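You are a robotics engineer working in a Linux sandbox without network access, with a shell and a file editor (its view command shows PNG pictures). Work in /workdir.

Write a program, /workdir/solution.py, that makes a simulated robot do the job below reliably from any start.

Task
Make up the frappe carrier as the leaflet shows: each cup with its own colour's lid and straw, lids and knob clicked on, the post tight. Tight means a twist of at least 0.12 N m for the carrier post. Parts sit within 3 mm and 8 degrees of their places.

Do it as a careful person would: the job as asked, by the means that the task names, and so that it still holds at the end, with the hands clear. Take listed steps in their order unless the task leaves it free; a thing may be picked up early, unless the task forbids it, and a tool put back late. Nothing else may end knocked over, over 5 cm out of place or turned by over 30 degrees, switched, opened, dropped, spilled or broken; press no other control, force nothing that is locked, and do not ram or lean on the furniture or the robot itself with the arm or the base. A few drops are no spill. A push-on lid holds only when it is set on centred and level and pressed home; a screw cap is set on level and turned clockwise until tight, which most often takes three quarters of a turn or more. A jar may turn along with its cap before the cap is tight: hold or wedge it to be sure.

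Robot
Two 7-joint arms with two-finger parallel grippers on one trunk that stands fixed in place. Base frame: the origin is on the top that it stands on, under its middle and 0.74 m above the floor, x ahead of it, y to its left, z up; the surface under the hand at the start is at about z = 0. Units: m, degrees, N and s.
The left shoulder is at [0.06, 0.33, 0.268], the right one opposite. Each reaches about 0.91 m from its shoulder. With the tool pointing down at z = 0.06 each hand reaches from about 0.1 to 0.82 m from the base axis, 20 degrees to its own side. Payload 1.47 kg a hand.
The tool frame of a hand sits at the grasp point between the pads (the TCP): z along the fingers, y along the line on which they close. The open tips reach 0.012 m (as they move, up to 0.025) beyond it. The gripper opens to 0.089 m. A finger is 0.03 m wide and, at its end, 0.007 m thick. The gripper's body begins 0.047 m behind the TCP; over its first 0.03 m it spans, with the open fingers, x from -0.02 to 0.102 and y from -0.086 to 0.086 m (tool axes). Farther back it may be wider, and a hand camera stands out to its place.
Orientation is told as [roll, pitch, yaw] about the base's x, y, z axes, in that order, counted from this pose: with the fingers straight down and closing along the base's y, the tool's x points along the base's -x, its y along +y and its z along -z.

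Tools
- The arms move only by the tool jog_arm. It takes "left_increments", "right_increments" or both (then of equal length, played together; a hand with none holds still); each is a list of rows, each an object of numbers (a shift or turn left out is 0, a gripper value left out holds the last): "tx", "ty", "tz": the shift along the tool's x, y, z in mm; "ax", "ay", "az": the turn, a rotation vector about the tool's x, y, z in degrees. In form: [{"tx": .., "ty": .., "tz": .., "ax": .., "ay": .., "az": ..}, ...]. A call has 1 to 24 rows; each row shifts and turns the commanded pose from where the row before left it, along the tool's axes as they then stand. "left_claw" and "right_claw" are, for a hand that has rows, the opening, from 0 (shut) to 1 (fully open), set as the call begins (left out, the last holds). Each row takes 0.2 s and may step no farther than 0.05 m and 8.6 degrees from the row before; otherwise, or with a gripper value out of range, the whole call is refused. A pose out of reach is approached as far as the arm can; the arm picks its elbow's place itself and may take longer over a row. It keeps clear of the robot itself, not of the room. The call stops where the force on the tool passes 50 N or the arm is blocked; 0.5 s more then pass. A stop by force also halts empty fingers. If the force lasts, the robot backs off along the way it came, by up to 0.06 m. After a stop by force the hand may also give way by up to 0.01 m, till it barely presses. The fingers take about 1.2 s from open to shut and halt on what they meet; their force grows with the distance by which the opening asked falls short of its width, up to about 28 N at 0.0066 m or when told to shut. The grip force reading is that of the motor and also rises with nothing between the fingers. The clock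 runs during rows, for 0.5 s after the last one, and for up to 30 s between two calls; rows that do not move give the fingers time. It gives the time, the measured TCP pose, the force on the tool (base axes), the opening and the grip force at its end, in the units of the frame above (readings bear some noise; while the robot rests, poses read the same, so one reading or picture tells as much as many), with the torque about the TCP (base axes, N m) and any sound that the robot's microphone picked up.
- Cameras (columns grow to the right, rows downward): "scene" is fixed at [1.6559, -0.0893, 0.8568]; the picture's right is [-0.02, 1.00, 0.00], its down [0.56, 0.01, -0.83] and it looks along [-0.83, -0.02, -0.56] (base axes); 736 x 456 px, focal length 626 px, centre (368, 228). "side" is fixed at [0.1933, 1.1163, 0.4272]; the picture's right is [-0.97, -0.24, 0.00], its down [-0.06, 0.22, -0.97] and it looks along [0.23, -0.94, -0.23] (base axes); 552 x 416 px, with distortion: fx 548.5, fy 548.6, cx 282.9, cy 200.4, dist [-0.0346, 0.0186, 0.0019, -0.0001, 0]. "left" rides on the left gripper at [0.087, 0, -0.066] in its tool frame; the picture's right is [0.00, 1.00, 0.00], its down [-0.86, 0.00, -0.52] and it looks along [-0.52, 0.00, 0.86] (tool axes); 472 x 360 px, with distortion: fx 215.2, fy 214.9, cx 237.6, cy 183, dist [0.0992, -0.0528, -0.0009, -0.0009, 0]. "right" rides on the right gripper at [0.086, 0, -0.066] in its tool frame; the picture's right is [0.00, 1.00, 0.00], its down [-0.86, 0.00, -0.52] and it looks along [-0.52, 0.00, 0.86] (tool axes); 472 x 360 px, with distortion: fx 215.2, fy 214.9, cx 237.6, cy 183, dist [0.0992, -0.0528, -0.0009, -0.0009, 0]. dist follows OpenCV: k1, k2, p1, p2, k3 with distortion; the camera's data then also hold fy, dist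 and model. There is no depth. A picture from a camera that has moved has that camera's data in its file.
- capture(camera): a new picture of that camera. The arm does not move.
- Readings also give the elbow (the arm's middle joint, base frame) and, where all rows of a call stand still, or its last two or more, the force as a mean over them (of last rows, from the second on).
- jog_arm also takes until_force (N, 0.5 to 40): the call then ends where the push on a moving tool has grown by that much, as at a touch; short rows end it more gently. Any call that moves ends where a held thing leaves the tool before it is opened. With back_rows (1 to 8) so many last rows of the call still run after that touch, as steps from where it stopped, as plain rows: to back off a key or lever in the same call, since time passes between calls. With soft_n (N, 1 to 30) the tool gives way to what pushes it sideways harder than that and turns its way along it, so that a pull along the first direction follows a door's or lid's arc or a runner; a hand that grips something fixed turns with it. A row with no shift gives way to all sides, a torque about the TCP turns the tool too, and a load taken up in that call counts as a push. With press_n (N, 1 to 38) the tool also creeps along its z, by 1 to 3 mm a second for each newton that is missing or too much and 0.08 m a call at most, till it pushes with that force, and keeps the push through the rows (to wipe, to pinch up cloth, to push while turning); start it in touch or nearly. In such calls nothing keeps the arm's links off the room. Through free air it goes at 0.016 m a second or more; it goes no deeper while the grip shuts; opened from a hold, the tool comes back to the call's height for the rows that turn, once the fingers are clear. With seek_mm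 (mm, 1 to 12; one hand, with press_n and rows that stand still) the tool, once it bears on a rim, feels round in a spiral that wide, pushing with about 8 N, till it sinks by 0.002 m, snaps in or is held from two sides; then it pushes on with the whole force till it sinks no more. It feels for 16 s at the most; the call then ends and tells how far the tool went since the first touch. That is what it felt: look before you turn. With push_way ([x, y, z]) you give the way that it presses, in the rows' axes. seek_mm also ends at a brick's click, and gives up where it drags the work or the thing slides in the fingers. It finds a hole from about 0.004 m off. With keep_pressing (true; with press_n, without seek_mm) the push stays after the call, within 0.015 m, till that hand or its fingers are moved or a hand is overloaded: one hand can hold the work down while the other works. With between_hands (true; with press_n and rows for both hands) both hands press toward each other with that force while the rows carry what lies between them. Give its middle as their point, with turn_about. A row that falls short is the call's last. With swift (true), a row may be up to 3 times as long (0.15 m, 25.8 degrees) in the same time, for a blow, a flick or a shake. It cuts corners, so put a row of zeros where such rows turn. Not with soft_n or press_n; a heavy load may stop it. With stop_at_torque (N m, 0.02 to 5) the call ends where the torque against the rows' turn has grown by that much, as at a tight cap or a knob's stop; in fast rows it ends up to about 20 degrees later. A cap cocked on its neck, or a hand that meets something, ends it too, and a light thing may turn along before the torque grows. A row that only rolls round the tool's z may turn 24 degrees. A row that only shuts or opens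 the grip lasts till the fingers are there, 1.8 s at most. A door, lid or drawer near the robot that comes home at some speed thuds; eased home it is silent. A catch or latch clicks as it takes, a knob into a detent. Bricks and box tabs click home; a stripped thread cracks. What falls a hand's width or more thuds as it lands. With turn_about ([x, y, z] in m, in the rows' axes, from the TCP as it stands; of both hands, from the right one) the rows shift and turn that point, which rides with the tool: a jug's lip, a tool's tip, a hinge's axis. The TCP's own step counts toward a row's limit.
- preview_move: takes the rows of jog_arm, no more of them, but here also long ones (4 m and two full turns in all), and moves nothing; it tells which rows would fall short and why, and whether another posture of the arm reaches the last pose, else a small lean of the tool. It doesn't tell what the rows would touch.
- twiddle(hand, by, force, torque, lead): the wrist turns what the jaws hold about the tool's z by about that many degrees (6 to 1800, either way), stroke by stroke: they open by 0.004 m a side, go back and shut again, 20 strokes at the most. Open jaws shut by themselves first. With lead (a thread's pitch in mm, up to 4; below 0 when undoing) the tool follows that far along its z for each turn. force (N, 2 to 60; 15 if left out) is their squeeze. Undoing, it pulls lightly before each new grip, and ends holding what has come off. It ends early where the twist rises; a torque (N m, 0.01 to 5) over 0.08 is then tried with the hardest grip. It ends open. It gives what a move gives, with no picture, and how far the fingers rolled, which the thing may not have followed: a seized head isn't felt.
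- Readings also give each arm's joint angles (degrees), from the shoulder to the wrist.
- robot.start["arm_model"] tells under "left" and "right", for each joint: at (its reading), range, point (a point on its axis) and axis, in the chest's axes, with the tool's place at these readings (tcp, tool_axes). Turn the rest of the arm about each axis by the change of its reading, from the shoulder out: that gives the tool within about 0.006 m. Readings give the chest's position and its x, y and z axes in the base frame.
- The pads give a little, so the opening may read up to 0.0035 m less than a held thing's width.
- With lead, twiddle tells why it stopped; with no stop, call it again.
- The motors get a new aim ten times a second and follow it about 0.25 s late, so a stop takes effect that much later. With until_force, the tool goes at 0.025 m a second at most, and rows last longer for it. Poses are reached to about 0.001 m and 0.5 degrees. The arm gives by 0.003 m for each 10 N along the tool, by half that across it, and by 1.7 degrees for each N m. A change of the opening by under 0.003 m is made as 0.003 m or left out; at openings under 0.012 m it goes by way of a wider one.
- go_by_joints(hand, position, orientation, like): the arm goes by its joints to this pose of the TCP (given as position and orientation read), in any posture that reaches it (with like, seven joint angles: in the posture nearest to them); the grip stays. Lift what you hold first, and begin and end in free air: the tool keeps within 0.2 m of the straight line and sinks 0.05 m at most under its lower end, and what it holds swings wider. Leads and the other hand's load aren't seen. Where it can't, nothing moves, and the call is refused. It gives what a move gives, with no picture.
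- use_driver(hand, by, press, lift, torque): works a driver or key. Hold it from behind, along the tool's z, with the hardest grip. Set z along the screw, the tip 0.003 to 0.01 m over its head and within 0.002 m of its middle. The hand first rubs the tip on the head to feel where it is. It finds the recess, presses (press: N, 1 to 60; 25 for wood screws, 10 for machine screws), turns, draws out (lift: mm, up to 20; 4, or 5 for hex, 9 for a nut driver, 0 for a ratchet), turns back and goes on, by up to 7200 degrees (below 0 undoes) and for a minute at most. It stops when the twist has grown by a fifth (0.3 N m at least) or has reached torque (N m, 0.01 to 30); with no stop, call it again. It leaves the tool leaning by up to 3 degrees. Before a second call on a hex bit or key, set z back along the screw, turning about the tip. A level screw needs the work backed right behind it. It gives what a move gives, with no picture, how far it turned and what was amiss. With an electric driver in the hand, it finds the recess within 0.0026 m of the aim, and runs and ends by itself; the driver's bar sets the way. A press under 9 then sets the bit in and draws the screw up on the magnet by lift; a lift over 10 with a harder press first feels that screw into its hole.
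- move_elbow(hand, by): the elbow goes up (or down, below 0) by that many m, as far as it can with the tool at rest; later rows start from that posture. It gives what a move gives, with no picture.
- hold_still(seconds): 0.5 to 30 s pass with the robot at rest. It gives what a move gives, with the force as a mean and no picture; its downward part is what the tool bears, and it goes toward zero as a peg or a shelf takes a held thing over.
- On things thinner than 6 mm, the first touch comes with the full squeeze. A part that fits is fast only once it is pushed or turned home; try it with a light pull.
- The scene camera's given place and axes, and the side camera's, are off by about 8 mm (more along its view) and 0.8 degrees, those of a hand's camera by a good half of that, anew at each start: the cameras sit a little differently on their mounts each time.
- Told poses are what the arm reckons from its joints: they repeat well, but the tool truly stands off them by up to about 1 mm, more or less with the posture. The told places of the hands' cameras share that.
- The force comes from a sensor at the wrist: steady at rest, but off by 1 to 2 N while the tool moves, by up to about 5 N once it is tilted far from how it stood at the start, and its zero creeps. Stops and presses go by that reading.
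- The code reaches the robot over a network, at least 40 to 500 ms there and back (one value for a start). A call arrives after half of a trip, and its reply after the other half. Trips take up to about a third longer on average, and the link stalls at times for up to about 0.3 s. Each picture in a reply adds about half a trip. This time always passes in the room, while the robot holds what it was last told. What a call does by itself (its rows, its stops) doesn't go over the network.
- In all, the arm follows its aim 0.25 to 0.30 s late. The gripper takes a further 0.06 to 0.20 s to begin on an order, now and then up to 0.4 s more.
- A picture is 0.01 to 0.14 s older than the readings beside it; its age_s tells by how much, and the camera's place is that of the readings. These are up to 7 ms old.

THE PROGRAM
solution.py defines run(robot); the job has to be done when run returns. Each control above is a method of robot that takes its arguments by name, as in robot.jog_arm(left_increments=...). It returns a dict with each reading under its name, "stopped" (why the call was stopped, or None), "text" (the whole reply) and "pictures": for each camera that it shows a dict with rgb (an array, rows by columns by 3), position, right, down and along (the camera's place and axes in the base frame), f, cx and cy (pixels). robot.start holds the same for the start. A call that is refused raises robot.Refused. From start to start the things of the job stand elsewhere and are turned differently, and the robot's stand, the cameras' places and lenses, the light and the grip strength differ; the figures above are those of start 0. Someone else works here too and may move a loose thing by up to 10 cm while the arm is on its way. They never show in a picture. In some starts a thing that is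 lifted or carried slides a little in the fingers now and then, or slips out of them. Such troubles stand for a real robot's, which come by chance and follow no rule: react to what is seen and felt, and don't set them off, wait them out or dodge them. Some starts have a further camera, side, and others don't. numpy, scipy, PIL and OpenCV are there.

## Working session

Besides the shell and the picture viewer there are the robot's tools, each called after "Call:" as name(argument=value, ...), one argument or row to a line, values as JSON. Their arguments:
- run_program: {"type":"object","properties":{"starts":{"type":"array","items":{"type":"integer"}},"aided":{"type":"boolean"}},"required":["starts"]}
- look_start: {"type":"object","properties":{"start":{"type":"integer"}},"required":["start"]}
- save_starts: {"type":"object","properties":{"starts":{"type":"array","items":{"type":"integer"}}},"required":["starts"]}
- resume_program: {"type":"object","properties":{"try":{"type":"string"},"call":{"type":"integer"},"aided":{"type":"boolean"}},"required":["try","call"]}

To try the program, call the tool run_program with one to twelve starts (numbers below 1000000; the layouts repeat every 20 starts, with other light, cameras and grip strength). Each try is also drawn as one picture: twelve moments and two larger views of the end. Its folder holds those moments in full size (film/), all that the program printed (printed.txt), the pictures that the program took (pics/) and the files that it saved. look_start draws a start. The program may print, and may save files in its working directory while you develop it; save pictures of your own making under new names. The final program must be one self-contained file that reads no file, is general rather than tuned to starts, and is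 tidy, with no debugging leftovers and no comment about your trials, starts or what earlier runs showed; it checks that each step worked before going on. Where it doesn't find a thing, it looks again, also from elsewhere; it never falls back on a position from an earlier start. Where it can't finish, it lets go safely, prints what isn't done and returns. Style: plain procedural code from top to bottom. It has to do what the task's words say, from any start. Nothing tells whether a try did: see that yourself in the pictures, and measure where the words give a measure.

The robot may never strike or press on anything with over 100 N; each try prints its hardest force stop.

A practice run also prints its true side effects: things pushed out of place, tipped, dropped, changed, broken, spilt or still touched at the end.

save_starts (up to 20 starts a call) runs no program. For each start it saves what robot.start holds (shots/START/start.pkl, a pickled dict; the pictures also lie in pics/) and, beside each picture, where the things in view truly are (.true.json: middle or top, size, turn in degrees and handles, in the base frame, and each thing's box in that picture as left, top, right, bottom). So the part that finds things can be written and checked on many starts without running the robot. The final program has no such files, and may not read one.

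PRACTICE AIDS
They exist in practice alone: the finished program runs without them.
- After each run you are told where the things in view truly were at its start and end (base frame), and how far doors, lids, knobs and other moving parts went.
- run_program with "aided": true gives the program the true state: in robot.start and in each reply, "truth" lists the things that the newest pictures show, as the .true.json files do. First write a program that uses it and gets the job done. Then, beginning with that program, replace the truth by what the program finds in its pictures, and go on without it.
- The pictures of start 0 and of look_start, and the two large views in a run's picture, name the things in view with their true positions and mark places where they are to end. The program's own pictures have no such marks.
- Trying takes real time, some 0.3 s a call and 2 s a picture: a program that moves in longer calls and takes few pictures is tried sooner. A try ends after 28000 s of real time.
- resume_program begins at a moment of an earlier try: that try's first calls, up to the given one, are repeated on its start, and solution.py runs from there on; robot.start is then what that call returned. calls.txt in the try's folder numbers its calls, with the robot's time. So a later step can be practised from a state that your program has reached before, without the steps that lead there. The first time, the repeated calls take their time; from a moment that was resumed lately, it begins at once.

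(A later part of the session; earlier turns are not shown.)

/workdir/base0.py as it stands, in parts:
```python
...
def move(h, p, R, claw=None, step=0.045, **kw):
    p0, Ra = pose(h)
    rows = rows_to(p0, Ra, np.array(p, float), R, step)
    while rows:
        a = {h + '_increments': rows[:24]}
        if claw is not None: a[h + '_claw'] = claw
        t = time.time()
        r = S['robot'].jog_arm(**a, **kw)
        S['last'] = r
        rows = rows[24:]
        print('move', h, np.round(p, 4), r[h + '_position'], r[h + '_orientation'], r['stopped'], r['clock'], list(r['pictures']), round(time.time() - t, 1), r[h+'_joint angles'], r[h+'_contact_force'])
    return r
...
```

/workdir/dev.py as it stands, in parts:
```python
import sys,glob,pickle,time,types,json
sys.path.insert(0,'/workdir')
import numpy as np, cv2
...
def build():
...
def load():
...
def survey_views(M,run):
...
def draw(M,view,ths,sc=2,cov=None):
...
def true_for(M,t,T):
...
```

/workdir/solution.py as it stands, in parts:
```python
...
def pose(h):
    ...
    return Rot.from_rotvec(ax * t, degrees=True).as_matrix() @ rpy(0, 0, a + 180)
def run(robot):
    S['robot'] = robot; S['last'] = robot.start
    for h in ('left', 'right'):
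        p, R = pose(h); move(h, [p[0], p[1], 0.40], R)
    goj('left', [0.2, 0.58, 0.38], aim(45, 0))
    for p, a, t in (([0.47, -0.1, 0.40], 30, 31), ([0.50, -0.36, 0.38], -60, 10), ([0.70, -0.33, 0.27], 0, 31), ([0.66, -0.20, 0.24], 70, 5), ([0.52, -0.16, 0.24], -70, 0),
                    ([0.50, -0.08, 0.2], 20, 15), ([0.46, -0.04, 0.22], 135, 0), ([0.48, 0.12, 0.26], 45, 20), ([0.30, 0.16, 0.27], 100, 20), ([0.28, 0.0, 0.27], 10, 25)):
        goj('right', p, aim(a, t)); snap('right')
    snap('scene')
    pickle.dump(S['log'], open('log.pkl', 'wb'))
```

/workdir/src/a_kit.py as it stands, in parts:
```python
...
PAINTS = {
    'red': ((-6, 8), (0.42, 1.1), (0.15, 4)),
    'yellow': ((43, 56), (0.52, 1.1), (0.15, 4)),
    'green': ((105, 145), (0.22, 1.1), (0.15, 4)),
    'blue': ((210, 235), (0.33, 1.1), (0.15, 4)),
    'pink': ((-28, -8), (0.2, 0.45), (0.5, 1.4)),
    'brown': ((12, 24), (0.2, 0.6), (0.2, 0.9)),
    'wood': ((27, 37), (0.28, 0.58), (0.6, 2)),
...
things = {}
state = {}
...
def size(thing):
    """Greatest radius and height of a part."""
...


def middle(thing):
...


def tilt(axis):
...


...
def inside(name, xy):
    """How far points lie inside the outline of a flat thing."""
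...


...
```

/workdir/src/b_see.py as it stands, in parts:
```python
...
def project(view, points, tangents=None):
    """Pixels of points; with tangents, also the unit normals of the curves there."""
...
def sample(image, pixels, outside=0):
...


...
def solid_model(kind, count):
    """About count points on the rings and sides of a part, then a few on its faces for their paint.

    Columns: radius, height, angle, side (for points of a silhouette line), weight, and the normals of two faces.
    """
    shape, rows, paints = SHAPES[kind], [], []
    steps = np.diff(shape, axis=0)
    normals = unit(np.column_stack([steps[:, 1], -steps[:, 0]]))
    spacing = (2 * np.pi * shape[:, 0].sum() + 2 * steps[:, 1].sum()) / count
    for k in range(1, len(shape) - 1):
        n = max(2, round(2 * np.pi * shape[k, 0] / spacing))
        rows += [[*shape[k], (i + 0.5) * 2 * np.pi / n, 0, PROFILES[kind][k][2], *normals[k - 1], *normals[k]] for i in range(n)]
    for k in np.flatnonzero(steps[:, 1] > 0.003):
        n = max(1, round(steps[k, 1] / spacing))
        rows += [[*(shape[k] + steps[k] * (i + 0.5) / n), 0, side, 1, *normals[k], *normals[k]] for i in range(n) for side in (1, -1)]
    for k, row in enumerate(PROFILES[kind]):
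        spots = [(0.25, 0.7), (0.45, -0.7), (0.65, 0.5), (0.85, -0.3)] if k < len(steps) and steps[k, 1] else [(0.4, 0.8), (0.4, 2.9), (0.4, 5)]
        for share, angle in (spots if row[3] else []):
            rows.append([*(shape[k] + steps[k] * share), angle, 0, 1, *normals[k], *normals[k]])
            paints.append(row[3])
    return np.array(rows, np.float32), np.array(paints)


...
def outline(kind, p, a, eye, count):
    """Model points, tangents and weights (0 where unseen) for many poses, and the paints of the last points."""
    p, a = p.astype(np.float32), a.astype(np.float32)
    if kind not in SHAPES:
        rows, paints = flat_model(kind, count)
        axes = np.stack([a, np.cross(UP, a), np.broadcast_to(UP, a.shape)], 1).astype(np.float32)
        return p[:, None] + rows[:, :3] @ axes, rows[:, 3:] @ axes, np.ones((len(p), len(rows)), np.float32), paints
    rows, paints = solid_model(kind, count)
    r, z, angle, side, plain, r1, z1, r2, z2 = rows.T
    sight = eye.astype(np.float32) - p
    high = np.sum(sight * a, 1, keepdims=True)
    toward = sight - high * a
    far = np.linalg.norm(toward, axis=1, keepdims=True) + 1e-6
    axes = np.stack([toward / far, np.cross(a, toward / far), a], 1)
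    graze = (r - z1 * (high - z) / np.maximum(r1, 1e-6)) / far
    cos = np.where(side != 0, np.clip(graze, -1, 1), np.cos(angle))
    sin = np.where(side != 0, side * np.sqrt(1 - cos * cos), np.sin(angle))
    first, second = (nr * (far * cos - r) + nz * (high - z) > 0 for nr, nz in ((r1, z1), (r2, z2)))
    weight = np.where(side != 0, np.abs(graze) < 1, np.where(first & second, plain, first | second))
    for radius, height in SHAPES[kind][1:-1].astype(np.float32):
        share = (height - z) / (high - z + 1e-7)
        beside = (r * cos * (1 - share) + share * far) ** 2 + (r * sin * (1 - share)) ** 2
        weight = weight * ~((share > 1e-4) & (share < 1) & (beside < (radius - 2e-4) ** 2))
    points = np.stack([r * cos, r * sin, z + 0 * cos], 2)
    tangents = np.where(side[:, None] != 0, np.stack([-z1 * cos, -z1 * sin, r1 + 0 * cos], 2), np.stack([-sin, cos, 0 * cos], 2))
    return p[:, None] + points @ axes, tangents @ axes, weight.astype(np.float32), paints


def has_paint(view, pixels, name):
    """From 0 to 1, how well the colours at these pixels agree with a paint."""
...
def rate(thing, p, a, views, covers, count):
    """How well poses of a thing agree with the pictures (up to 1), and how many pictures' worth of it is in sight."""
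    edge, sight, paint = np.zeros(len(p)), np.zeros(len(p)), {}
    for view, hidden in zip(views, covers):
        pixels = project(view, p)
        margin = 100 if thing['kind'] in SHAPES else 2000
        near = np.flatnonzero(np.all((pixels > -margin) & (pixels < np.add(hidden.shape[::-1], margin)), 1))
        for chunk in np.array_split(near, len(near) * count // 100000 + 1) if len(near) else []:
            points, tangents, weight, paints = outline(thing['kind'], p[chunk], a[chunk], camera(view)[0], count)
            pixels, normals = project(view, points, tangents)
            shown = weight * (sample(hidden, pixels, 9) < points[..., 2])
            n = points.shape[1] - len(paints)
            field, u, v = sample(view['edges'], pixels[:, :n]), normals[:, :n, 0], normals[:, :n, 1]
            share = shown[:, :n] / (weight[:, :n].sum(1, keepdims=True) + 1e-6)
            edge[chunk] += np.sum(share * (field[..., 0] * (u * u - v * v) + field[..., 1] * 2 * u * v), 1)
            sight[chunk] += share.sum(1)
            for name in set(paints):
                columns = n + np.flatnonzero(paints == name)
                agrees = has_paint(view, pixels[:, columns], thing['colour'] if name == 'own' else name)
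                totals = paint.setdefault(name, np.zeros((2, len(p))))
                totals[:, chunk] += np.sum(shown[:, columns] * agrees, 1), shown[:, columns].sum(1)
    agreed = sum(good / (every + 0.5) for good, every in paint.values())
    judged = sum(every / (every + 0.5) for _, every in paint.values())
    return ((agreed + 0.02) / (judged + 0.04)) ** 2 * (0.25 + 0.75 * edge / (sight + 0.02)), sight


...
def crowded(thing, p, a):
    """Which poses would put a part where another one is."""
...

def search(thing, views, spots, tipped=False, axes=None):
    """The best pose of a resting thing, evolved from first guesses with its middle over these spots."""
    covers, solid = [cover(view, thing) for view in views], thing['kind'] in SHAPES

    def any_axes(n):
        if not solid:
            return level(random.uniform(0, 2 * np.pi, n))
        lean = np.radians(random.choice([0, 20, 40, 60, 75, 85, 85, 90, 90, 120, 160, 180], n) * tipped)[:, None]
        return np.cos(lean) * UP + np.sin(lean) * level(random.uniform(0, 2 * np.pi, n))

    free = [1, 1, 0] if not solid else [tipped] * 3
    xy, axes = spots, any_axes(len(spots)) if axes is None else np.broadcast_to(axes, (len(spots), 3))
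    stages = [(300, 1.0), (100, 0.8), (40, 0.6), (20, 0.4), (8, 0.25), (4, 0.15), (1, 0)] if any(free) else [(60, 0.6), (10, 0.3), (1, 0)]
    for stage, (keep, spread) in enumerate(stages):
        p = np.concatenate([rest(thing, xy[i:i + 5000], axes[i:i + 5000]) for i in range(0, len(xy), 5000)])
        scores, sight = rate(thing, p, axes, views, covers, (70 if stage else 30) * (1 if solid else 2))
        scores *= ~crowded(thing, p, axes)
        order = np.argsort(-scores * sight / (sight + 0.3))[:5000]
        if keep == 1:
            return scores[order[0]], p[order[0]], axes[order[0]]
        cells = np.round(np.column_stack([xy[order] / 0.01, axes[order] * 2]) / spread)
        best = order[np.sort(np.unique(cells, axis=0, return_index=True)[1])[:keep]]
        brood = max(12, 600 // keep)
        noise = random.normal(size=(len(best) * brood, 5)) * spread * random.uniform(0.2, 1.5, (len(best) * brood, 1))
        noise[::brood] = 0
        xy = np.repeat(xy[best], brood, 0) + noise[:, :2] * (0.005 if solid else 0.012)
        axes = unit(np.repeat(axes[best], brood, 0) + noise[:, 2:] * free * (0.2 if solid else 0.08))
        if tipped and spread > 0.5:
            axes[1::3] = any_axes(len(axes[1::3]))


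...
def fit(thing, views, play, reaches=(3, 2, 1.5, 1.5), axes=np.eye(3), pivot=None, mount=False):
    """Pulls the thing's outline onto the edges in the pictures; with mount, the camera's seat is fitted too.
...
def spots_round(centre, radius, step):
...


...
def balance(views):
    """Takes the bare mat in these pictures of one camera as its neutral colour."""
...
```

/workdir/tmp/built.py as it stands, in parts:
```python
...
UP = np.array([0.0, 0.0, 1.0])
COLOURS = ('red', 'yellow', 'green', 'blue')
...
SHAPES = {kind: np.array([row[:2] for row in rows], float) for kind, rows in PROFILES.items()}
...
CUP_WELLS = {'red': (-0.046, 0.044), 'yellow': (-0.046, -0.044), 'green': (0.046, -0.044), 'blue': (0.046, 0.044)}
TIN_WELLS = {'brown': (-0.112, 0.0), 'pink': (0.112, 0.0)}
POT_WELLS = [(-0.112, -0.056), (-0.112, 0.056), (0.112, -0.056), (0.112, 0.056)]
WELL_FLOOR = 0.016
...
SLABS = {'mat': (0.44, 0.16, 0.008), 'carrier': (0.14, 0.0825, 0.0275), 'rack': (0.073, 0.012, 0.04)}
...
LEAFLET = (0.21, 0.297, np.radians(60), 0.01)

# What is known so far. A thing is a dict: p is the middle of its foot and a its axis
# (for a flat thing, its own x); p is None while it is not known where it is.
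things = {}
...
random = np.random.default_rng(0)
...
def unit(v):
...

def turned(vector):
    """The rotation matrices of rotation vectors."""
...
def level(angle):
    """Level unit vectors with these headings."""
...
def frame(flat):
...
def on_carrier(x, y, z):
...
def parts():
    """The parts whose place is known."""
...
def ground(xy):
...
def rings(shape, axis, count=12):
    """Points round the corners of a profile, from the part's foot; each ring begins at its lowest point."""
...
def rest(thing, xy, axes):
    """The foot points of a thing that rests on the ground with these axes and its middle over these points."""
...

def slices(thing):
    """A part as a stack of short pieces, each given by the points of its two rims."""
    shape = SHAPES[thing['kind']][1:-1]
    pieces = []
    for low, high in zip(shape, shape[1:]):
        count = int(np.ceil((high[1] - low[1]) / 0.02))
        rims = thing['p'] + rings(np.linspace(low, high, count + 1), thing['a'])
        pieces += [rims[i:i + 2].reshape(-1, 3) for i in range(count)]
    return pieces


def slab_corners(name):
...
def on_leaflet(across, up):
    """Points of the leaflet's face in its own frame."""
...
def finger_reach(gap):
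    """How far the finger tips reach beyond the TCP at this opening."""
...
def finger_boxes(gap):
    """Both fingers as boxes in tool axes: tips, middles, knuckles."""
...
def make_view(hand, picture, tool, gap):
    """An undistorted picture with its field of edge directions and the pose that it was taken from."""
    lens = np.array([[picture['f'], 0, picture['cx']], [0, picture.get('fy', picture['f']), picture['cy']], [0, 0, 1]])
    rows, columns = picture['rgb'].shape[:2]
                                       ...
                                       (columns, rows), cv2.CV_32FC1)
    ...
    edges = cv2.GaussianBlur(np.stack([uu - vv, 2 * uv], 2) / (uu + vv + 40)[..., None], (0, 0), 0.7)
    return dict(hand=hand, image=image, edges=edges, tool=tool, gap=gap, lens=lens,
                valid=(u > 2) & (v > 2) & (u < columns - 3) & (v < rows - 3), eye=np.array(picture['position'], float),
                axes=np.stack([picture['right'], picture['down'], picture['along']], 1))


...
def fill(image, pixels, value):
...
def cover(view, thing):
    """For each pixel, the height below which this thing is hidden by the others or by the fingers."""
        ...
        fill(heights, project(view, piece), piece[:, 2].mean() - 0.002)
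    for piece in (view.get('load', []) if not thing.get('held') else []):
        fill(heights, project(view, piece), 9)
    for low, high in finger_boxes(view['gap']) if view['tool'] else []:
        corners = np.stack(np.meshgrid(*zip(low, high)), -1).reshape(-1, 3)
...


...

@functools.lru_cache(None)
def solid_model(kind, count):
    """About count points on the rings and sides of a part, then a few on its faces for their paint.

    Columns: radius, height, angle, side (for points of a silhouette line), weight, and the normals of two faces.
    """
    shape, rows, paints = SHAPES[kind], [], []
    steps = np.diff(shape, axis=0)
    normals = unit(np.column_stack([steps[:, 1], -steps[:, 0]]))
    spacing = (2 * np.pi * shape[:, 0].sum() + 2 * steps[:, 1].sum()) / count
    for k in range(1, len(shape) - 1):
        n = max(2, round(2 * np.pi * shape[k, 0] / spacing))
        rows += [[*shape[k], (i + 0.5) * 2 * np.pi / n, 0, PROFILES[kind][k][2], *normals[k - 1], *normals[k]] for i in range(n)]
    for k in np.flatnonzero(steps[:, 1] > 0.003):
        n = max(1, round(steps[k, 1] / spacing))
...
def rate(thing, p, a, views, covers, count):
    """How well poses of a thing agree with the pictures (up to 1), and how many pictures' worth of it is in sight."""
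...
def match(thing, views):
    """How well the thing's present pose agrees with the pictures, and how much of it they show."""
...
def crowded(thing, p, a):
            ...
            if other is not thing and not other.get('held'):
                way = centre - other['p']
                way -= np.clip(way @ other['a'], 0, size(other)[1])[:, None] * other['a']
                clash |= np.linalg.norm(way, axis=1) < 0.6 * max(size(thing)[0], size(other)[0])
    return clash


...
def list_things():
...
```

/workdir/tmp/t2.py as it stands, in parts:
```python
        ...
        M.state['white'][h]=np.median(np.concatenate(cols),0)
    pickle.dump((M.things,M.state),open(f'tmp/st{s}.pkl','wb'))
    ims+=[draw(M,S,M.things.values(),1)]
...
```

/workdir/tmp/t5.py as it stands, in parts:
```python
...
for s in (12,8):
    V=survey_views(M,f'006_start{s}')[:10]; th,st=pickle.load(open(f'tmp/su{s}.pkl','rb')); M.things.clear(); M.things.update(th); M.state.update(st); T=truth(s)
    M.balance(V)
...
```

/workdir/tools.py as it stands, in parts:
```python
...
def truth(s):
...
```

```bash
cd /workdir && python3 - <<'E'
s=open('src/b_see.py').read()
s=s.replace("[(0.25, 0.7), (0.45, -0.7), (0.65, 0.5), (0.85, -0.3)] if k < len(steps) and steps[k, 1] else [(0.4, 0.8), (0.4, 2.9), (0.4, 5)]","[(0.35, 0.3), (0.5, -0.3), (0.65, 0), (0.8, 0)] if k < len(steps) and steps[k, 1] else [(0.45, 0.8), (0.45, 2.9), (0.45, 5)]")
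s=s.replace("""    first, second = (nr * (far * cos - r) + nz * (high - z) > 0 for nr, nz in ((r1, z1), (r2, z2)))
    weight = np.where(side != 0, np.abs(graze) < 1, np.where(first & second, plain, first | second))
""","""    facing, next_facing = (nr * (far * cos - r) + nz * (high - z) for nr, nz in ((r1, z1), (r2, z2)))
    first, second = facing > 0, next_facing > 0
    weight = np.where(side != 0, np.abs(graze) < 1, np.where(first & second, plain, first | second))
    weight[:, -len(paints):] *= np.clip(2.5 * facing[:, -len(paints):] / np.hypot(far, high) - 0.25, 0, 1)
""")
s=s.replace("""    agreed = sum(good / (every + 0.5) for good, every in paint.values())
    judged = sum(every / (every + 0.5) for _, every in paint.values())
    return ((agreed + 0.02) / (judged + 0.04)) ** 2 * (0.25 + 0.75 * edge / (sight + 0.02)), sight
""","""    doubt = sum(np.log(0.05 + 0.95 * good / (every + 1e-6)) * every / (every + 0.5) for good, every in paint.values())
    judged = sum(every / (every + 0.5) for _, every in paint.values())
    return np.exp((doubt - 0.02) / (judged + 0.03)) * (0.25 + 0.75 * edge / (sight + 0.02)), sight
""")
s=s.replace("""    free = [1, 1, 0] if not solid else [tipped] * 3
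""","""    if solid:
        spots = coloured_spots(thing, views, covers, spots, (0.012, 0.03, 0.055) if tipped else (0.008 + size(thing)[1] * 0.6,))
        spots = np.tile(spots, (np.clip(8000 // len(spots), 1, 200) if tipped else 1, 1))
    free = [1, 1, 0] if not solid else [tipped] * 3
""")
s=s.replace("""        scores *= ~crowded(thing, p, axes)
""","""        scores *= ~crowded(thing, p, axes) * np.where(axes[:, 2] < -0.2, 0.85, 1)
""")
s=s.replace('''def search(thing''','''def coloured_spots(thing, views, covers, spots, heights):
    """The spots over which the part's colour shows at one of these heights."""
    points = np.concatenate([np.column_stack([spots, np.full(len(spots), height)]) for height in heights])
    points = np.resize(points, (len(points) // 1000 + 1, 1000, 3))
    good, every = 0, 0
    for view, hidden in zip(views, covers):
        pixels = project(view, points)
        shown = sample(hidden, pixels, 9) < points[..., 2]
        good, every = good + shown * has_paint(view, pixels, thing['colour']), every + shown
    share = (good / (every + 0.5)).ravel()[:len(spots) * len(heights)].reshape(-1, len(spots)).max(0)
    return spots[share >= 0.4 * share.max()]


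def search(thing''')
s=s.replace("random.choice([0, 20, 40, 60, 75, 85, 85, 90, 90, 120, 160, 180], n)","random.choice([0, 20, 20, 40, 55, 70, 85, 85, 85, 90, 140, 180], n)")
s=s.replace("[(300, 1.0), (100, 0.8), (40, 0.6), (20, 0.4), (8, 0.25), (4, 0.15), (1, 0)] if any(free) else [(60, 0.6), (10, 0.3), (1, 0)]","[(150, 1.0), (60, 0.8), (30, 0.6), (12, 0.4), (6, 0.25), (3, 0.15), (1, 0)] if any(free) else [(30, 0.6), (6, 0.3), (1, 0)]")
s=s.replace("brood = max(12, 600 // keep)","brood = max(12, 400 // keep)")
s+='''

def find(thing, views, spots):
    """The best pose of a part over these spots and its score; standing is tried first, and preferred."""
    best = search(thing, views, spots)
    for wanted, where in ((0.7, spots_round(best[1], 0.02, 0.004)), (0.52, spots[::2])):
        if best[0] < wanted:
            other = search(thing, views, where, True)
            best = other if other[0] > best[0] + 0.04 else best
    return best
'''
open('src/b_see.py','w').write(s)
s=open('src/a_kit.py').read()
s=s.replace("'red': ((-6, 8), (0.42, 1.1)","'red': ((-6, 10), (0.4, 1.1)").replace("((43, 56), (0.52, 1.1)","((43, 58), (0.5, 1.1)").replace("((105, 145), (0.22, 1.1)","((85, 150), (0.2, 1.1)").replace("((210, 235), (0.33, 1.1)","((205, 245), (0.22, 1.1)").replace("'brown': ((12, 24), (0.2, 0.6)","'brown': ((11, 25), (0.17, 0.6)")
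open('src/a_kit.py','w').write(s)
E
cat > tmp/t3.py <<'E'
import sys; sys.path.insert(0,'/workdir')
from dev import *
cv2.setNumThreads(1)
M=load(); ims=[]
for s in map(int,sys.argv[1:]):
    run=f'006_start{s}'; V=survey_views(M,run); th,st=pickle.load(open(f'tmp/st{s}.pkl','rb')); M.things.clear(); M.things.update(th); M.state.update(st); T=truth(s)
    c=M.things['carrier']; M.balance(V[:10]); M.balance(V[10:])
    V=V[:10]; t00=time.time(); o=f'{s}'
    sp=M.spots_round(c['p'],0.65,0.004); sp=sp[M.inside('mat',sp)>-0.1]
    for t in M.things.values():
        if t['kind'] not in M.SHAPES: continue
        t0=time.time(); sc,t['p'],t['a']=M.find(t,V,sp); tip=t['a'][2]<0.9999
        M.fit(t,V,[0.005,0.005,0.002]+[0.1 if tip else 0.001]*3,pivot=M.middle(t)); q=true_for(M,t,T)
        e=(M.middle(t)-q['centre'])*1000 if q else np.zeros(3)
        o+=f" {t['name'][0]}{t['kind'][0]} {sc*100:.0f}"+(f" ERR {e.round(0)} {M.tilt(t['a']):.0f}/{q['tilt']}" if q and (np.abs(e).max()>2.5 or q['tilt']>3 or tip) else f" tilt {M.tilt(t['a']):.0f}" if tip else '')+(f' ({time.time()-t0:.0f}s)' if time.time()-t0>5 else '')
    print(o,round(time.time()-t00),flush=True)
    pickle.dump((M.things,M.state),open(f'tmp/su{s}.pkl','wb'))
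E
export OMP_NUM_THREADS=1 OPENBLAS_NUM_THREADS=1; (timeout 500 python3 tmp/t3.py 1 13 2 4 5 6 > tmp/o1 2>&1 & timeout 500 python3 tmp/t3.py 7 8 12 15 18 19 > tmp/o2 2>&1; wait); cat tmp/o1 tmp/o2
```

```text
1 rc 85 yc 78 ERR [-0.  1. -0.] 88/88 gc 83 bc 86 rl 71 yl 80 gl 73 bl 77 rs 46 (7s) ys 55 gs 72 ERR [-1.  0. -3.] 0/0 bs 77 st 68 (7s) ct 72 kk 72 pp 63 (9s) mp 77 mp 72 mp 70 (11s) mp 67 (13s) 80
13 rc 86 yc 84 gc 70 ERR [-0.  0.  1.] 49/49 bc 75 ERR [-1.  0.  1.] 55/55 rl 75 yl 79 gl 75 bl 74 rs 41 ERR [-1. -1. -3.] 0/0 ys 61 ERR [-1. -1. -3.] 0/0 gs 72 bs 78 st 66 (6s) ct 72 kk 73 pp 66 (10s) mp 80 mp 74 mp 67 mp 69 ERR [-2. -0. -0.] 19/21 (8s) 62
2 rc 73 ERR [ 1. -0.  0.] 89/89 yc 83 gc 86 bc 76 ERR [2. 1. 2.] 89/88 (6s) rl 78 yl 76 gl 75 bl 66 rs 50 ERR [ 246. -495.  -47.] 63/0 ys 63 gs 54 ERR [-1. -0. -3.] 3/0 bs 79 st 67 (7s) ct 66 (6s) kk 71 pp 72 (6s) mp 81 mp 76 mp 72 mp 67 (6s) 66
4 rc 86 yc 83 gc 84 bc 74 ERR [ 1.  0. -1.] 79/78 (5s) rl 74 yl 77 gl 73 bl 74 rs 50 ERR [ 1.  1. -3.] 0/0 (6s) ys 58 ERR [-0.  0. -3.] 0/0 gs 68 ERR [ 0.  1. -2.] 2/0 bs 73 ERR [-0.  0. -3.] 0/0 st 67 ct 71 kk 54 ERR [-3.  1.  1.] 52/0 pp 68 (14s) mp 78 (8s) mp 73 (5s) mp 72 mp 73 (6s) 73
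5 rc 87 yc 83 gc 86 bc 86 rl 75 yl 80 gl 73 bl 77 rs 48 (7s) ys 60 gs 67 ERR [-1.  0. -2.] 3/0 bs 75 st 68 ct 72 kk 50 ERR [-5.  1. -2.] 66/0 (7s) pp 67 (9s) mp 80 (8s) mp 71 (7s) mp 68 (10s) mp 66 ERR [0. 1. 1.] 81/83 (8s) 81
6 rc 85 yc 81 gc 83 bc 84 rl 69 yl 75 gl 73 bl 74 rs 39 ERR [ 349. -338.   -2.] 174/0 (8s) ys 51 (8s) gs 49 ERR [ 203. -466.  -10.] 10/0 (6s) bs 56 ERR [ 249. -436.  -10.] 0/0 st 67 ct 71 kk 68 pp 73 (9s) mp 78 (7s) mp 75 (8s) mp 71 ERR [-2.  0. -0.] 21/23 (7s) mp 58 (9s) 84
7 rc 87 yc 79 gc 85 bc 88 rl 72 yl 77 gl 74 bl 77 rs 38 (9s) ys 61 ERR [ 1. -0. -3.] 0/0 gs 61 (5s) bs 78 st 64 (7s) ct 74 kk 74 pp 70 (6s) mp 80 mp 72 mp 67 (9s) mp 59 ERR [ 1.  0. -2.] 0/83 (11s) 75
8 rc 88 yc 75 ERR [-1. -1.  0.] 89/88 gc 86 bc 88 rl 73 tilt 15 yl 78 gl 75 bl 79 rs 46 ys 53 gs 62 ERR [-0. -2. -2.] 8/0 bs 73 st 62 ct 71 kk 48 ERR [-3.  0.  2.] 40/0 (9s) pp 67 (9s) mp 81 mp 74 mp 69 (5s) mp 68 (9s) 70
12 rc 81 yc 83 gc 66 ERR [-1.  1.  2.] 94/88 bc 84 rl 68 tilt 15 yl 74 gl 69 bl 75 rs 38 ERR [-1. -2. -3.] 0/0 ys 58 ERR [-0. -3. -1.] 0/0 gs 63 ERR [-1. -3. -1.] 0/0 bs 73 ERR [-2. -3. -2.] 0/0 st 48 ERR [-1. -1.  0.] 0/0 (8s) ct 67 ERR [-3. -1.  1.] 0/0 (6s) kk 70 (7s) pp 69 (6s) mp 79 mp 74 mp 68 (8s) mp 66 (12s) 79
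15 rc 88 yc 84 gc 84 bc 79 ERR [2. 0. 1.] 89/88 rl 74 yl 79 gl 75 bl 77 rs 42 ys 52 gs 54 bs 74 st 63 (7s) ct 67 (7s) kk 73 pp 76 mp 78 mp 69 (8s) mp 78 ERR [0. 1. 0.] 21/23 (12s) mp 68 ERR [-0.  1.  0.] 21/22 (9s) 81
18 rc 84 yc 83 gc 83 bc 73 ERR [0. 0. 0.] 73/72 rl 70 yl 77 gl 74 bl 74 rs 42 (5s) ys 59 gs 75 ERR [-3. -2. -2.] 0/0 bs 83 st 45 ERR [-17.   1.   3.] 32/0 (9s) ct 70 kk 68 (8s) pp 64 (11s) mp 74 mp 73 mp 70 mp 68 (11s) 75
19 rc 82 yc 79 gc 79 bc 75 ERR [ 1. -2.  0.] 43/42 (5s) rl 72 yl 74 gl 67 bl 70 rs 43 ys 50 gs 71 ERR [-2. -4. -2.] 0/0 bs 77 ERR [-1. -3. -4.] 0/0 st 62 (6s) ct 70 (6s) kk 51 ERR [-5. -1. -0.] 70/0 (10s) pp 61 (8s) mp 69 (9s) mp 68 (11s) mp 66 ERR [ 0. -3.  0.] 0/0 (9s) mp 69 ERR [-6.  1.  5.] 37/0 (5s) 95
```

```bash
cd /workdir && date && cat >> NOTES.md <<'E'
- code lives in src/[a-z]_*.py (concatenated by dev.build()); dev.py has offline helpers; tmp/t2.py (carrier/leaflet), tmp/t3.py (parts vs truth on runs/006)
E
python3 - <<'E'
s=open('/workdir/src/b_see.py').read()
s=s.replace("""                way = centre - other['p']
                way -= np.clip(way @ other['a'], 0, size(other)[1])[:, None] * other['a']
                clash |= np.linalg.norm(way, axis=1) < 0.6 * max(size(thing)[0], size(other)[0])
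""","""                along = (centre - other['p']) @ other['a']
                beside = np.linalg.norm(centre - other['p'] - along[:, None] * other['a'], axis=1)
                clash |= (beside < size(other)[0] + 0.5 * size(thing)[0]) & (along > -0.003) & (along < size(other)[1] + 0.003)
""")
s=s.replace('''def find(thing, views, spots):
    """The best pose of a part over these spots and its score; standing is tried first, and preferred."""
    best = search(thing, views, spots)
    for wanted, where in ((0.7, spots_round(best[1], 0.02, 0.004)), (0.52, spots[::2])):
        if best[0] < wanted:
            other = search(thing, views, where, True)
            best = other if other[0] > best[0] + 0.04 else best
    return best
''','''def find(thing, views, spots, sure=0.66):
    """The score and the best pose of a part over these spots; standing is tried first, and preferred."""
    best = search(thing, views, spots)
    for wanted, where in ((sure, spots_round(best[1], 0.016, 0.004)), (0.5, spots[::2])):
        if best[0] < wanted:
            other = search(thing, views, where, True)
            best = other if other[0] > best[0] + 0.03 and tilt(other[2]) > 6 else best
    return best
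''')
# slices are cached with the pose they belong to
s=s.replace("""    for piece in (view.get('load', []) if not thing.get('held') else []):
        fill(heights, project(view, piece), 9)
""","""    for piece in view['load'] if not thing.get('held') else []:
        fill(heights, project(view, piece), 9)
""")
s=s.replace("tool=tool, gap=gap, lens=lens,","tool=tool, gap=gap, load=[], lens=lens,")
open('/workdir/src/b_see.py','w').write(s)
s=open('/workdir/src/a_kit.py').read()
s=s.replace('''def slices(thing):
    """A part as a stack of short pieces, each given by the points of its two rims."""
    shape = SHAPES[thing['kind']][1:-1]
    pieces = []
    for low, high in zip(shape, shape[1:]):
        count = int(np.ceil((high[1] - low[1]) / 0.02))
        rims = thing['p'] + rings(np.linspace(low, high, count + 1), thing['a'])
        pieces += [rims[i:i + 2].reshape(-1, 3) for i in range(count)]
    return pieces
''','''@functools.lru_cache(None)
def piece_rims(kind):
    """Radius and height of both rims of each of the short pieces that make up a part."""
    shape, rims = SHAPES[kind][1:-1], []
    for low, high in zip(shape, shape[1:]):
        cuts = np.linspace(low, high, int(np.ceil((high[1] - low[1]) / 0.02)) + 1)
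        rims += [rim for pair in zip(cuts, cuts[1:]) for rim in pair]
    return np.array(rims)


def slices(thing):
    """A part as a stack of short pieces, each given by 24 points on its two rims."""
    return thing['p'] + rings(piece_rims(thing['kind']), thing['a']).reshape(-1, 24, 3)
''')
s=s.replace('''
# What is known so far.''','''
# Where a part may be gripped: the height on its axis, its width there, and how deep that point lies between the pads.
GRIPS = {
    'post': [(0.128, 0.02, 0.016), (0.128, 0.02, 0.007)],
    'knob': [(0.023, 0.036, 0.010), (0.023, 0.036, 0.006)],
    'pot': [(0.0265, 0.035, 0.009), (0.0265, 0.035, 0.006)],
    'tin': [(0.061, 0.039, 0.014), (0.061, 0.039, 0.008)],
    'cup': [(0.092, 0.055, 0.012), (0.078, 0.054, 0.012)],
    'lid': [(0.018, 0.025, 0.007), (0.019, 0.025, 0.005)],
    'straw': [(0.138, 0.008, 0.008), (0.138, 0.008, 0.0025)],
}
# How far the tool may lean from a part's axis while it puts the part in its place (degrees).
LEANS = {'post': 62, 'knob': 12, 'pot': 47, 'tin': 47, 'cup': 47, 'lid': 12, 'straw': 92}
# The hand behind the fingers, as boxes in tool axes: palm, body, plug, camera, its stalk, wrist.
HAND = [[(-0.02, -0.052, -0.077), (0.02, 0.052, -0.047)], [(-0.0375, -0.052, -0.15), (0.0375, 0.052, -0.077)],
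        [(-0.057, -0.035, -0.118), (-0.0375, 0.035, -0.076)], [(0.07, -0.024, -0.1), (0.113, 0.024, -0.053)],
        [(0.0375, -0.015, -0.155), (0.09, 0.015, -0.085)], [(-0.042, -0.042, -0.22), (0.042, 0.042, -0.15)]]
# The robot's own mast, its foot and its padding: x, y, radius, top.
STAND = [(0.0, 0.0, 0.025, 0.9), (0.0, 0.0, 0.06, 0.1), (-0.03, 0.13, 0.075, 0.06)]
FULL_GAP = 0.089

# What is known so far.''')
open('/workdir/src/a_kit.py','w').write(s)
E
cat > src/c_arm.py <<'E'


# ---------------------------------------------------------------- the arm and the room round it

def call(control, **arguments):
    try:
        state['reply'] = getattr(state['robot'], control)(**arguments)
    except state['robot'].Refused as refusal:
        raise RuntimeError(f'{control} was refused: {refusal}')
    return state['reply']


def reading(name):
    return np.array(state['reply'][f"{state['hand']}_{name}"], float)


def tool_pose():
    return reading('position'), Rotation.from_euler('xyz', reading('orientation'), degrees=True).as_matrix() * [-1, 1, -1]


def shoulder(hand=None):
    start = state['robot'].start
    return np.add(start['chest position'], start['arm_model'][hand or state['hand']]['point'][0])


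def chain(joints):
    """For rows of joint angles: the tool's places and axes, and a point and the direction of each joint's axis."""
    model = state['robot'].start['arm_model'][state['hand']]
    turn = np.tile(np.eye(3), (len(joints), 1, 1))
    shift = np.tile(state['robot'].start['chest position'], (len(joints), 1))
    points, axes = [], []
    for i, (point, axis) in enumerate(zip(np.array(model['point']), unit(np.array(model['axis'])))):
        points.append(turn @ point + shift)
        axes.append(turn @ axis)
        turn = turn @ turned(np.radians(joints[:, i:i + 1] - model['at'][i]) * axis)
        shift = points[-1] - turn @ point
    return turn @ model['tcp'] + shift, turn @ np.transpose(model['tool_axes']), np.stack(points, 1), np.stack(axes, 1)


def postures(places, turns):
    """Joint angles with the elbow up for these tool poses, which of them are within easy reach, and the joints' places."""
    model = state['robot'].start['arm_model'][state['hand']]
    low, high = np.transpose(model['range'])
    joints = np.tile([0.0, 0, 0, 90, 0, 90, 0], (len(places), 1))
    wrist = places - 0.2 * turns[:, :, 2] - shoulder()
    joints[:, 0] = np.degrees(np.arctan2(wrist[:, 1], wrist[:, 0])) * model['axis'][0][2]
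    _, now, _, axes = chain(joints)
    rest_of_turn = Rotation.from_matrix(turns @ now.transpose(0, 2, 1)).as_quat()
    joints[:, 6] = 2 * np.degrees(np.arctan2(np.sum(rest_of_turn[:, :3] * axes[:, 6], 1), rest_of_turn[:, 3]))
    free = [0, 1, 3, 4, 5, 6]
    for _ in range(20):
        place, now, points, axes = chain(joints)
        error = np.hstack([places - place, 0.3 * Rotation.from_matrix(turns @ now.transpose(0, 2, 1)).as_rotvec()])
        slopes = np.concatenate([np.cross(axes, place[:, None] - points), 0.3 * axes], 2)[:, free]
        step = np.linalg.solve(slopes @ slopes.transpose(0, 2, 1) + 1e-4 * np.eye(6), slopes @ error[:, :, None])[:, :, 0]
        joints[:, free] += np.degrees(step / np.maximum(1, np.abs(step).max(1, keepdims=True) / 0.4))
        joints[:, 6] = (joints[:, 6] + 180) % 360 - 180
        joints[:, :6] = np.clip(joints[:, :6], low[:6] + 5, high[:6] - 5)
    easy = (np.linalg.norm(error, axis=1) < 0.001) & (np.abs(joints[:, 6]) < 145) & (joints[:, 5] > 10)
    return joints, easy & (np.linalg.norm(points[:, 5] - shoulder(), axis=1) < 0.638), points


def box_points(boxes, spacing):
    points = []
    for a, b in np.array(boxes):
        grid = np.stack(np.meshgrid(*[np.linspace(i, j, int(abs(j - i) / spacing) + 2) for i, j in zip(a, b)]), -1).reshape(-1, 3)
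        points.append(grid[np.any(np.isclose(grid, a) | np.isclose(grid, b), 1)])
    return np.concatenate(points).astype(np.float32)


@functools.lru_cache(None)
def hand_points(gap):
    """Points on the finger tips, and on the rest of the hand, in tool axes."""
    fingers = finger_boxes(gap)
    return box_points(fingers[:4], 0.007), box_points([*fingers[4:], *HAND], 0.014)


def cells(points):
    """Where points lie on the height map, whose cells are 2 mm wide."""
    return (points[..., :2] + np.float32([0.3, 1.0])) / np.float32(0.002)


def obstacles(skip=None):
    """Maps of the height of all that is known, widened by 2, 8, 20 and 48 mm."""
    pieces = [piece for other in parts() if other is not skip and not other.get('held') for piece in slices(other)]
    pieces += [slab_corners(name) for name in SLABS if things[name]['p'] is not None]
    pieces += [[x, y, top] + radius * level(np.arange(16) * np.pi / 8) for x, y, radius, top in state['fixtures']]
    leaflet = things['leaflet']
    for up in np.linspace(0, LEAFLET[1], 40) if leaflet['p'] is not None else []:
        strip = on_leaflet(np.array([-1, 1, 1, -1]) * LEAFLET[0], [up, up, LEAFLET[1] + 0.01, LEAFLET[1] + 0.01])
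        strip[:, 2] = strip[0, 2] + 0.006
        pieces.append(leaflet['p'] + strip @ frame(leaflet).T)
    heights = np.zeros((900, 750), np.float32)
    for piece in sorted(pieces, key=lambda piece: piece[:, 2].max()):
        fill(heights, cells(piece), piece[:, 2].max())
    kernels = [cv2.getStructuringElement(shape, (3, 3)) for shape in (cv2.MORPH_RECT, cv2.MORPH_CROSS, cv2.MORPH_CROSS)]
    maps = {}
    for n in range(24):
        heights = cv2.dilate(heights, kernels[n % 3])
        if 2 * n + 2 in (2, 8, 20, 48):
            maps[2 * n + 2] = heights
    return maps


def headroom(heights, points):
    """For each row of points, by how much the lowest one clears the height map."""
    below = cv2.remap(heights, np.ascontiguousarray(cells(points), np.float32), None, cv2.INTER_NEAREST)
    return (points[..., 2] - below).min(1)


def carried(points, places, turns):
    """Points in tool axes, for each of these tool poses."""
    return places[:, None].astype(np.float32) + points @ turns.transpose(0, 2, 1).astype(np.float32)


def arm_headroom(maps, joints):
    """By how much the upper arm, the forearm and the wrist clear the things under them."""
    links = [joints[:, a] + (joints[:, b] - joints[:, a]) * share for a, b in ((1, 3), (3, 5), (5, 6)) for share in (0.25, 0.5, 0.75, 1)]
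    return headroom(maps[48], np.stack(links, 1)) - 0.05


def pose_costs(places, turns, gap, maps):
    """How awkward it is to come down on these tool poses: infinite where the hand would touch or the arm not reach."""
    tips, body = hand_points(round(float(gap), 3))
    costs = (1 + turns[:, 2, 2]) * 1.5
    costs[turns[:, 2, 2] > 0.04] = np.inf
    for points, least, margin, wider in ((tips, 0.001, 2, 8), (body, 0.005, 8, 20)):
        left = np.flatnonzero(np.isfinite(costs))
        for chunk in np.array_split(left, len(left) // 300 + 1) if len(left) else []:
            world = carried(points, places[chunk], turns[chunk])
            costs[chunk] += np.where(headroom(maps[margin], world) < least, np.inf, 0.5 * (headroom(maps[wider], world) < least))
    left = np.flatnonzero(np.isfinite(costs))
    if len(left):
        joints, easy, points = postures(places[left], turns[left])
        easy &= (arm_headroom(maps, points) > 0) & (np.linalg.norm(points[:, 5] + 0.07 * UP - shoulder(), axis=1) < 0.642)
        costs[left] += np.where(easy, 0.3 * (joints[:, 6] / 145) ** 4 + 0.2 * (joints[:, 4] / 90) ** 2, np.inf)
    return costs


def tool_poses(p, a, feet, axes):
    """For each way of holding a part (its foot and axis in tool axes), 24 tool poses round the part at p, a."""
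    spokes = rings(np.array([[1.0, 0]]), a, 24)[0]
    part = np.stack([spokes, np.cross(a, spokes), np.broadcast_to(a, spokes.shape)], 2)
    radial = unit(np.cross([0, -1, 0], axes))
    turns = part @ np.stack([radial, np.cross(axes, radial), axes], 1)[:, None]
    return (p - (turns @ feet[:, None, :, None])[..., 0]).reshape(-1, 3), turns.reshape(-1, 3, 3)


def load():
    """The part in the hand, with its pose brought up to date; None if the hand is empty."""
    for thing in parts():
        if thing.get('held'):
            place, turn = tool_pose()
            thing['p'], thing['a'] = place + turn @ thing['held'][0], turn @ thing['held'][1]
            return thing
    return None


def follow(poses, step=0.04, claw=None, **options):
    """Moves the tool through these poses in straight lines; tells why it was stopped, if it was."""
    rows, (place, turn) = [], tool_pose()
    for goal, goal_turn in poses:
        spin = Rotation.from_matrix(turn.T @ goal_turn).as_rotvec()
        count = int(max(np.linalg.norm(goal - place) / step, np.degrees(np.linalg.norm(spin)) / 8)) + 1
        for i in range(count):
            shift = (goal - place) / count @ turn @ turned(spin * i / count)
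            rows.append(dict(zip(('tx', 'ty', 'tz', 'ax', 'ay', 'az'), np.r_[shift * 1000, np.degrees(spin) / count].tolist())))
        place, turn = goal, goal_turn
    if claw is not None:
        options[state['hand'] + '_claw'] = float(np.clip(claw / FULL_GAP, 0, 1))
    for chunk in np.array_split(rows, (len(rows) - 1) // 24 + 1):
        stopped = call('jog_arm', **{state['hand'] + '_increments': list(chunk)}, **options)['stopped']
        if load() and reading('finger_gap') < 0.4 * load()['width']:
            raise RuntimeError(f"the {load()['name']} slipped out of the fingers")
        if stopped:
            return stopped
    return None


def rise(height, **options):
    place, turn = tool_pose()
    return follow([(place + height * UP, turn)], **options)


def set_gap(gap):
    follow([tool_pose()], claw=gap)


def swing(turn, place):
    """A tool's orientation as its lean (a rotation vector) and its turn from the direction of the arm."""
    axis = np.cross(-UP, turn[:, 2])
    lean = unit(axis) * np.arctan2(np.linalg.norm(axis), -turn[2, 2])
    ahead, arm = turned(-lean) @ turn[:, 0], place - 0.2 * turn[:, 2] - shoulder()
    heading = np.arctan2(arm[1], arm[0])
    return np.r_[lean, heading + (np.arctan2(ahead[1], ahead[0]) - heading + np.pi) % (2 * np.pi) - np.pi]


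def on_top(xy):
    """How far points lie inside the part of the table between the robot and the mat's far side."""
    corners = [shoulder('left'), shoulder('right'), *slab_corners('mat')] if things['mat']['p'] is not None else None
    if corners is None:
        return np.ones(xy.shape[:-1])
    hull = cv2.convexHull(np.float32(corners)[:, :2].copy())[:, 0]
    sides = unit(np.roll(hull, -1, 0) - hull)
    return ((xy[..., None, 1] - hull[:, 1]) * sides[:, 0] - (xy[..., None, 0] - hull[:, 0]) * sides[:, 1]).min(-1)


def travel(goal, goal_turn, claw=None):
    """Goes up, across and down to a pose, on the lowest way that is clear, within reach and over the table."""
    (place, turn), maps, held = tool_pose(), obstacles(), load()
    points = np.vstack(hand_points(round(float(reading('finger_gap')), 3)) + (hand_points(round(claw, 3)) if claw else ()))
    if held:
        points = np.vstack([points, (slices(held).reshape(-1, 3) - place) @ turn]).astype(np.float32)
    first, last = swing(turn, place), swing(goal_turn, goal)
    way = (goal - place) * [1, 1, 0]
    share = np.linspace(0, 1, int(max(np.linalg.norm(way) / 0.025, np.degrees(np.abs(last - first)).max() / 6)) + 2)[:, None]
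    angles = first + (last - first) * share
    turns = turned(angles[:, :3]) @ turned(angles[:, 3:] * UP) * [1, -1, -1]
    routes = []
    for bulge in (0, 0.06, -0.06, 0.12, -0.12, 0.2, -0.2) if np.linalg.norm(way) > 0.1 else (0,):
        path = (place + way * share + np.cross(UP, unit(way)) * bulge * np.sin(np.pi * share)) * [1, 1, 0]
        needed = 0.015 - headroom(maps[20], carried(points, path, turns))
        needed[[0, -1]] = place[2], goal[2]
        path[:, 2] = np.minimum(np.maximum.accumulate(needed), np.maximum.accumulate(needed[::-1])[::-1])
        path[:, 2] = np.max([path[:, 2], np.r_[path[1:, 2], 0], np.r_[0, path[:-1, 2]]], 0)
        _, easy, joints = postures(path, turns)
        risk = 3 * np.mean(np.clip(0.12 - on_top(path), 0, 1)) if held else 0
        routes.append((path[:, 2].mean() + 0.2 * abs(bulge) + risk + np.mean(~easy | (arm_headroom(maps, joints) < 0)), path))
    path = min(routes, key=lambda route: route[0])[1]
    if path[0, 2] > place[2] + 0.004:
        expect(rise(path[0, 2] - place[2], step=0.03))
    expect(follow([*zip(path[1:], turns[1:]), (path[-1], goal_turn), (goal, goal_turn)], claw=claw))
    if np.linalg.norm(reading('position') - goal) > 0.006:
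        expect(follow([(goal, goal_turn)]))


def expect(stopped):
    if stopped:
        raise RuntimeError(f'the arm was stopped: {stopped}')


def go_by_joints(place, turn):
    joints = postures(place[None], turn[None])[0][0]
    angles = Rotation.from_matrix(turn * [-1, 1, -1]).as_euler('xyz', degrees=True)
    expect(call('go_by_joints', hand=state['hand'], position=place.tolist(), orientation=angles.tolist(), like=joints.tolist())['stopped'])


def upright_tool(heading):
    """The tool pointing down with its camera on this side."""
    return turned(heading * UP) * [1, -1, -1]


def park():
    """Takes the hand up and out to its own side."""
    side = np.sign(shoulder()[1])
    rise(max(0, 0.4 - reading('position')[2]))
    go_by_joints(shoulder() * [1, 1, 0] + [0.15, 0.25 * side, 0.42], upright_tool(side))
E
cat > src/d_look.py <<'E'


# ---------------------------------------------------------------- looking

FLAT_PLAY = (0.02, 0.02, 1e-5, 1e-5, 1e-5, 0.1)


def look(name=None):
    name = name or state['hand']
    picture = state['robot'].capture(camera=name)['pictures'][name]
    view = make_view(name, picture, tool_pose() if name == state['hand'] else None, reading('finger_gap'))
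    state['count'] = view['number'] = state['count'] + 1
    if load():
        view['load'] = slices(load())
    elif name == state['hand']:
        state['views'] = state['views'][-13:] + [view]
    return view


def views_of(thing):
    """The pictures taken since the thing last moved."""
    return [view for view in state['views'] if view['number'] > thing.get('moved', 0)]


def look_at(point, distance, earlier=(), lowest=0.0):
    """Takes a picture of a point, from as different a side as it can from those of the earlier pictures."""
    start = state['robot'].start
    picture, maps = start['pictures'][state['hand']], obstacles()
    turn = Rotation.from_euler('xyz', start[state['hand'] + '_orientation'], degrees=True).as_matrix() * [-1, 1, -1]
    eye, along = (picture['position'] - np.array(start[state['hand'] + '_position'])) @ turn, picture['along'] @ turn
    leans = np.radians([-30, -15, 0, 15, 0, 15])
    feet = eye + along * distance * np.array([1, 1, 1, 1, 1.3, 1.3])[:, None]
    places, turns = tool_poses(point, UP, feet, -np.column_stack([np.sin(leans), 0 * leans, np.cos(leans)]))
    places[:, 2] = np.maximum(places[:, 2], lowest)
    costs = pose_costs(places - 0.02 * UP, turns, FULL_GAP, {margin: maps[max(margin, 20)] for margin in maps})
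    sights = places + turns @ eye - point
    costs += 0.5 * np.linalg.norm(places - reading('position'), axis=1) + 3 * np.linalg.norm(sights, axis=1) + 2 * (unit(sights)[:, 2] < 0.7)
    costs += 0.7 * (headroom(maps[2], point + sights[:, None] * np.linspace(0.06 / distance, 1, 40)[:, None]) < 0)
    for view in earlier:
        costs += 2 * np.exp(-np.sum((unit(sights) - unit(view['eye'] - point)) ** 2, 1) / 0.25)
    if not np.isfinite(costs.min()):
        raise RuntimeError('there is no place to look from')
    travel(places[np.argmin(costs)], turns[np.argmin(costs)], FULL_GAP)
    return look()


def table_spots(step, margin):
    spots = spots_round(things['mat']['p'], 0.8, step)
    return spots[(on_top(spots) > -margin) | (inside('mat', spots) > -0.13) & (on_top(spots) > -2 * margin)]


def adopt(thing, found, views):
    """Takes over a pose that a search gave, and sharpens it."""
    thing['score'], thing['p'], thing['a'] = found
    fit(thing, views, (0.004, 0.004, 0.001) + (0.1 if tilt(thing['a']) > 1 else 1e-4,) * 3, pivot=middle(thing))
    straws = [things[colour + ' straw'] for colour in COLOURS]
    if thing in straws and all(s['p'] is not None and tilt(s['a']) < 10 and not s.get('placed') for s in straws):
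        feet = np.array([straw['p'] for straw in straws]) * [1, 1, 0]
        if np.abs(feet - feet.mean(0)).max() < 0.07:
            things['rack'].update(p=feet.mean(0), a=np.linalg.svd(feet - feet.mean(0))[2][0])


def find_carrier():
    """Finds the carrier from afar, then from close by, and with it how the cameras sit."""
    carrier = things['carrier']
    for attempt in range(4):
        scene = look('scene')
        score, p, a = search(carrier, [scene], np.tile(spots_round(np.array([0.45, 0.0]), 0.5, 0.01), (12, 1)))
        far = p if score > 0.4 else np.array([0.45, 0.25 * (attempt - 1.5), 0])
        views = [look_at(far, 0.4, lowest=0.36)]
        score, p, a = search(carrier, views, np.tile(spots_round(far, 0.08 if score > 0.4 else 0.35, 0.008), (30, 1)))
        if score > 0.55:
            carrier['p'], carrier['a'] = p, a
            state['mount']['scene'][:3] = np.clip((p - far) @ scene['axes'], -0.04, 0.04)
            return scene, views
    raise RuntimeError('the carrier is nowhere to be seen')


def find_flat(name, views, spots, axes):
    thing = things[name]
    tries = [search(thing, views, spots, axes=axes())]
    while max(found[0] for found in tries) < 0.45 and len(tries) < 4:
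        tries.append(search(thing, views, spots, axes=axes()))
    thing['score'], thing['p'], thing['a'] = max(tries, key=lambda found: found[0])
    fit(thing, views, FLAT_PLAY, (6, 4, 3, 2))


def calibrate(views):
    """Finds how the hand's camera sits on its mount, from four pictures of the carrier."""
    carrier = things['carrier']
    while len(views) < 4:
        views.append(look_at(carrier['p'], 0.3, views, lowest=0.23))
    fit(carrier, views, FLAT_PLAY, (10, 8, 6, 4, 3, 2, 2, 1.5), mount=True)
    if match(carrier, views)[0] < 0.6:
        raise RuntimeError('the pictures of the carrier do not agree')
    balance(views)


def survey():
    """Finds the carrier, the mat, the leaflet and all the parts."""
    scene, views = find_carrier()
    carrier, mat = things['carrier'], things['mat']
    fit(carrier, [scene], (1e-5,) * 6, (6, 4, 3, 2), mount=True)
    find_flat('mat', [scene] + views, spots_round(carrier['p'], 0.1, 0.003), lambda: carrier['a'])
    balance([scene])
    spots = np.tile(spots_round(carrier['p'], 0.6, 0.015), (8, 1))
    away = np.arctan2(*(spots - carrier['p'][:2]).T[::-1])
    find_flat('leaflet', [scene] + views, spots, lambda: level(away - np.pi / 2 + random.uniform(-1.1, 1.1, len(spots))))
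    calibrate(views)
    look_round()
    for name in ('mat', 'leaflet'):
        fit(things[name], state['views'], FLAT_PLAY, (8, 6, 4, 3, 2))
    balance(state['views'])
    loose = [thing for thing in things.values() if thing['kind'] in SHAPES]
    spots = table_spots(0.004, 0.04)
    for thing in loose:
        found = search(thing, state['views'], spots[inside('mat', spots) > -0.03])
        if found[0] > 0.38:
            adopt(thing, found, state['views'])
    for thing in loose:
        if thing['p'] is None or match(thing, state['views'])[0] < 0.6:
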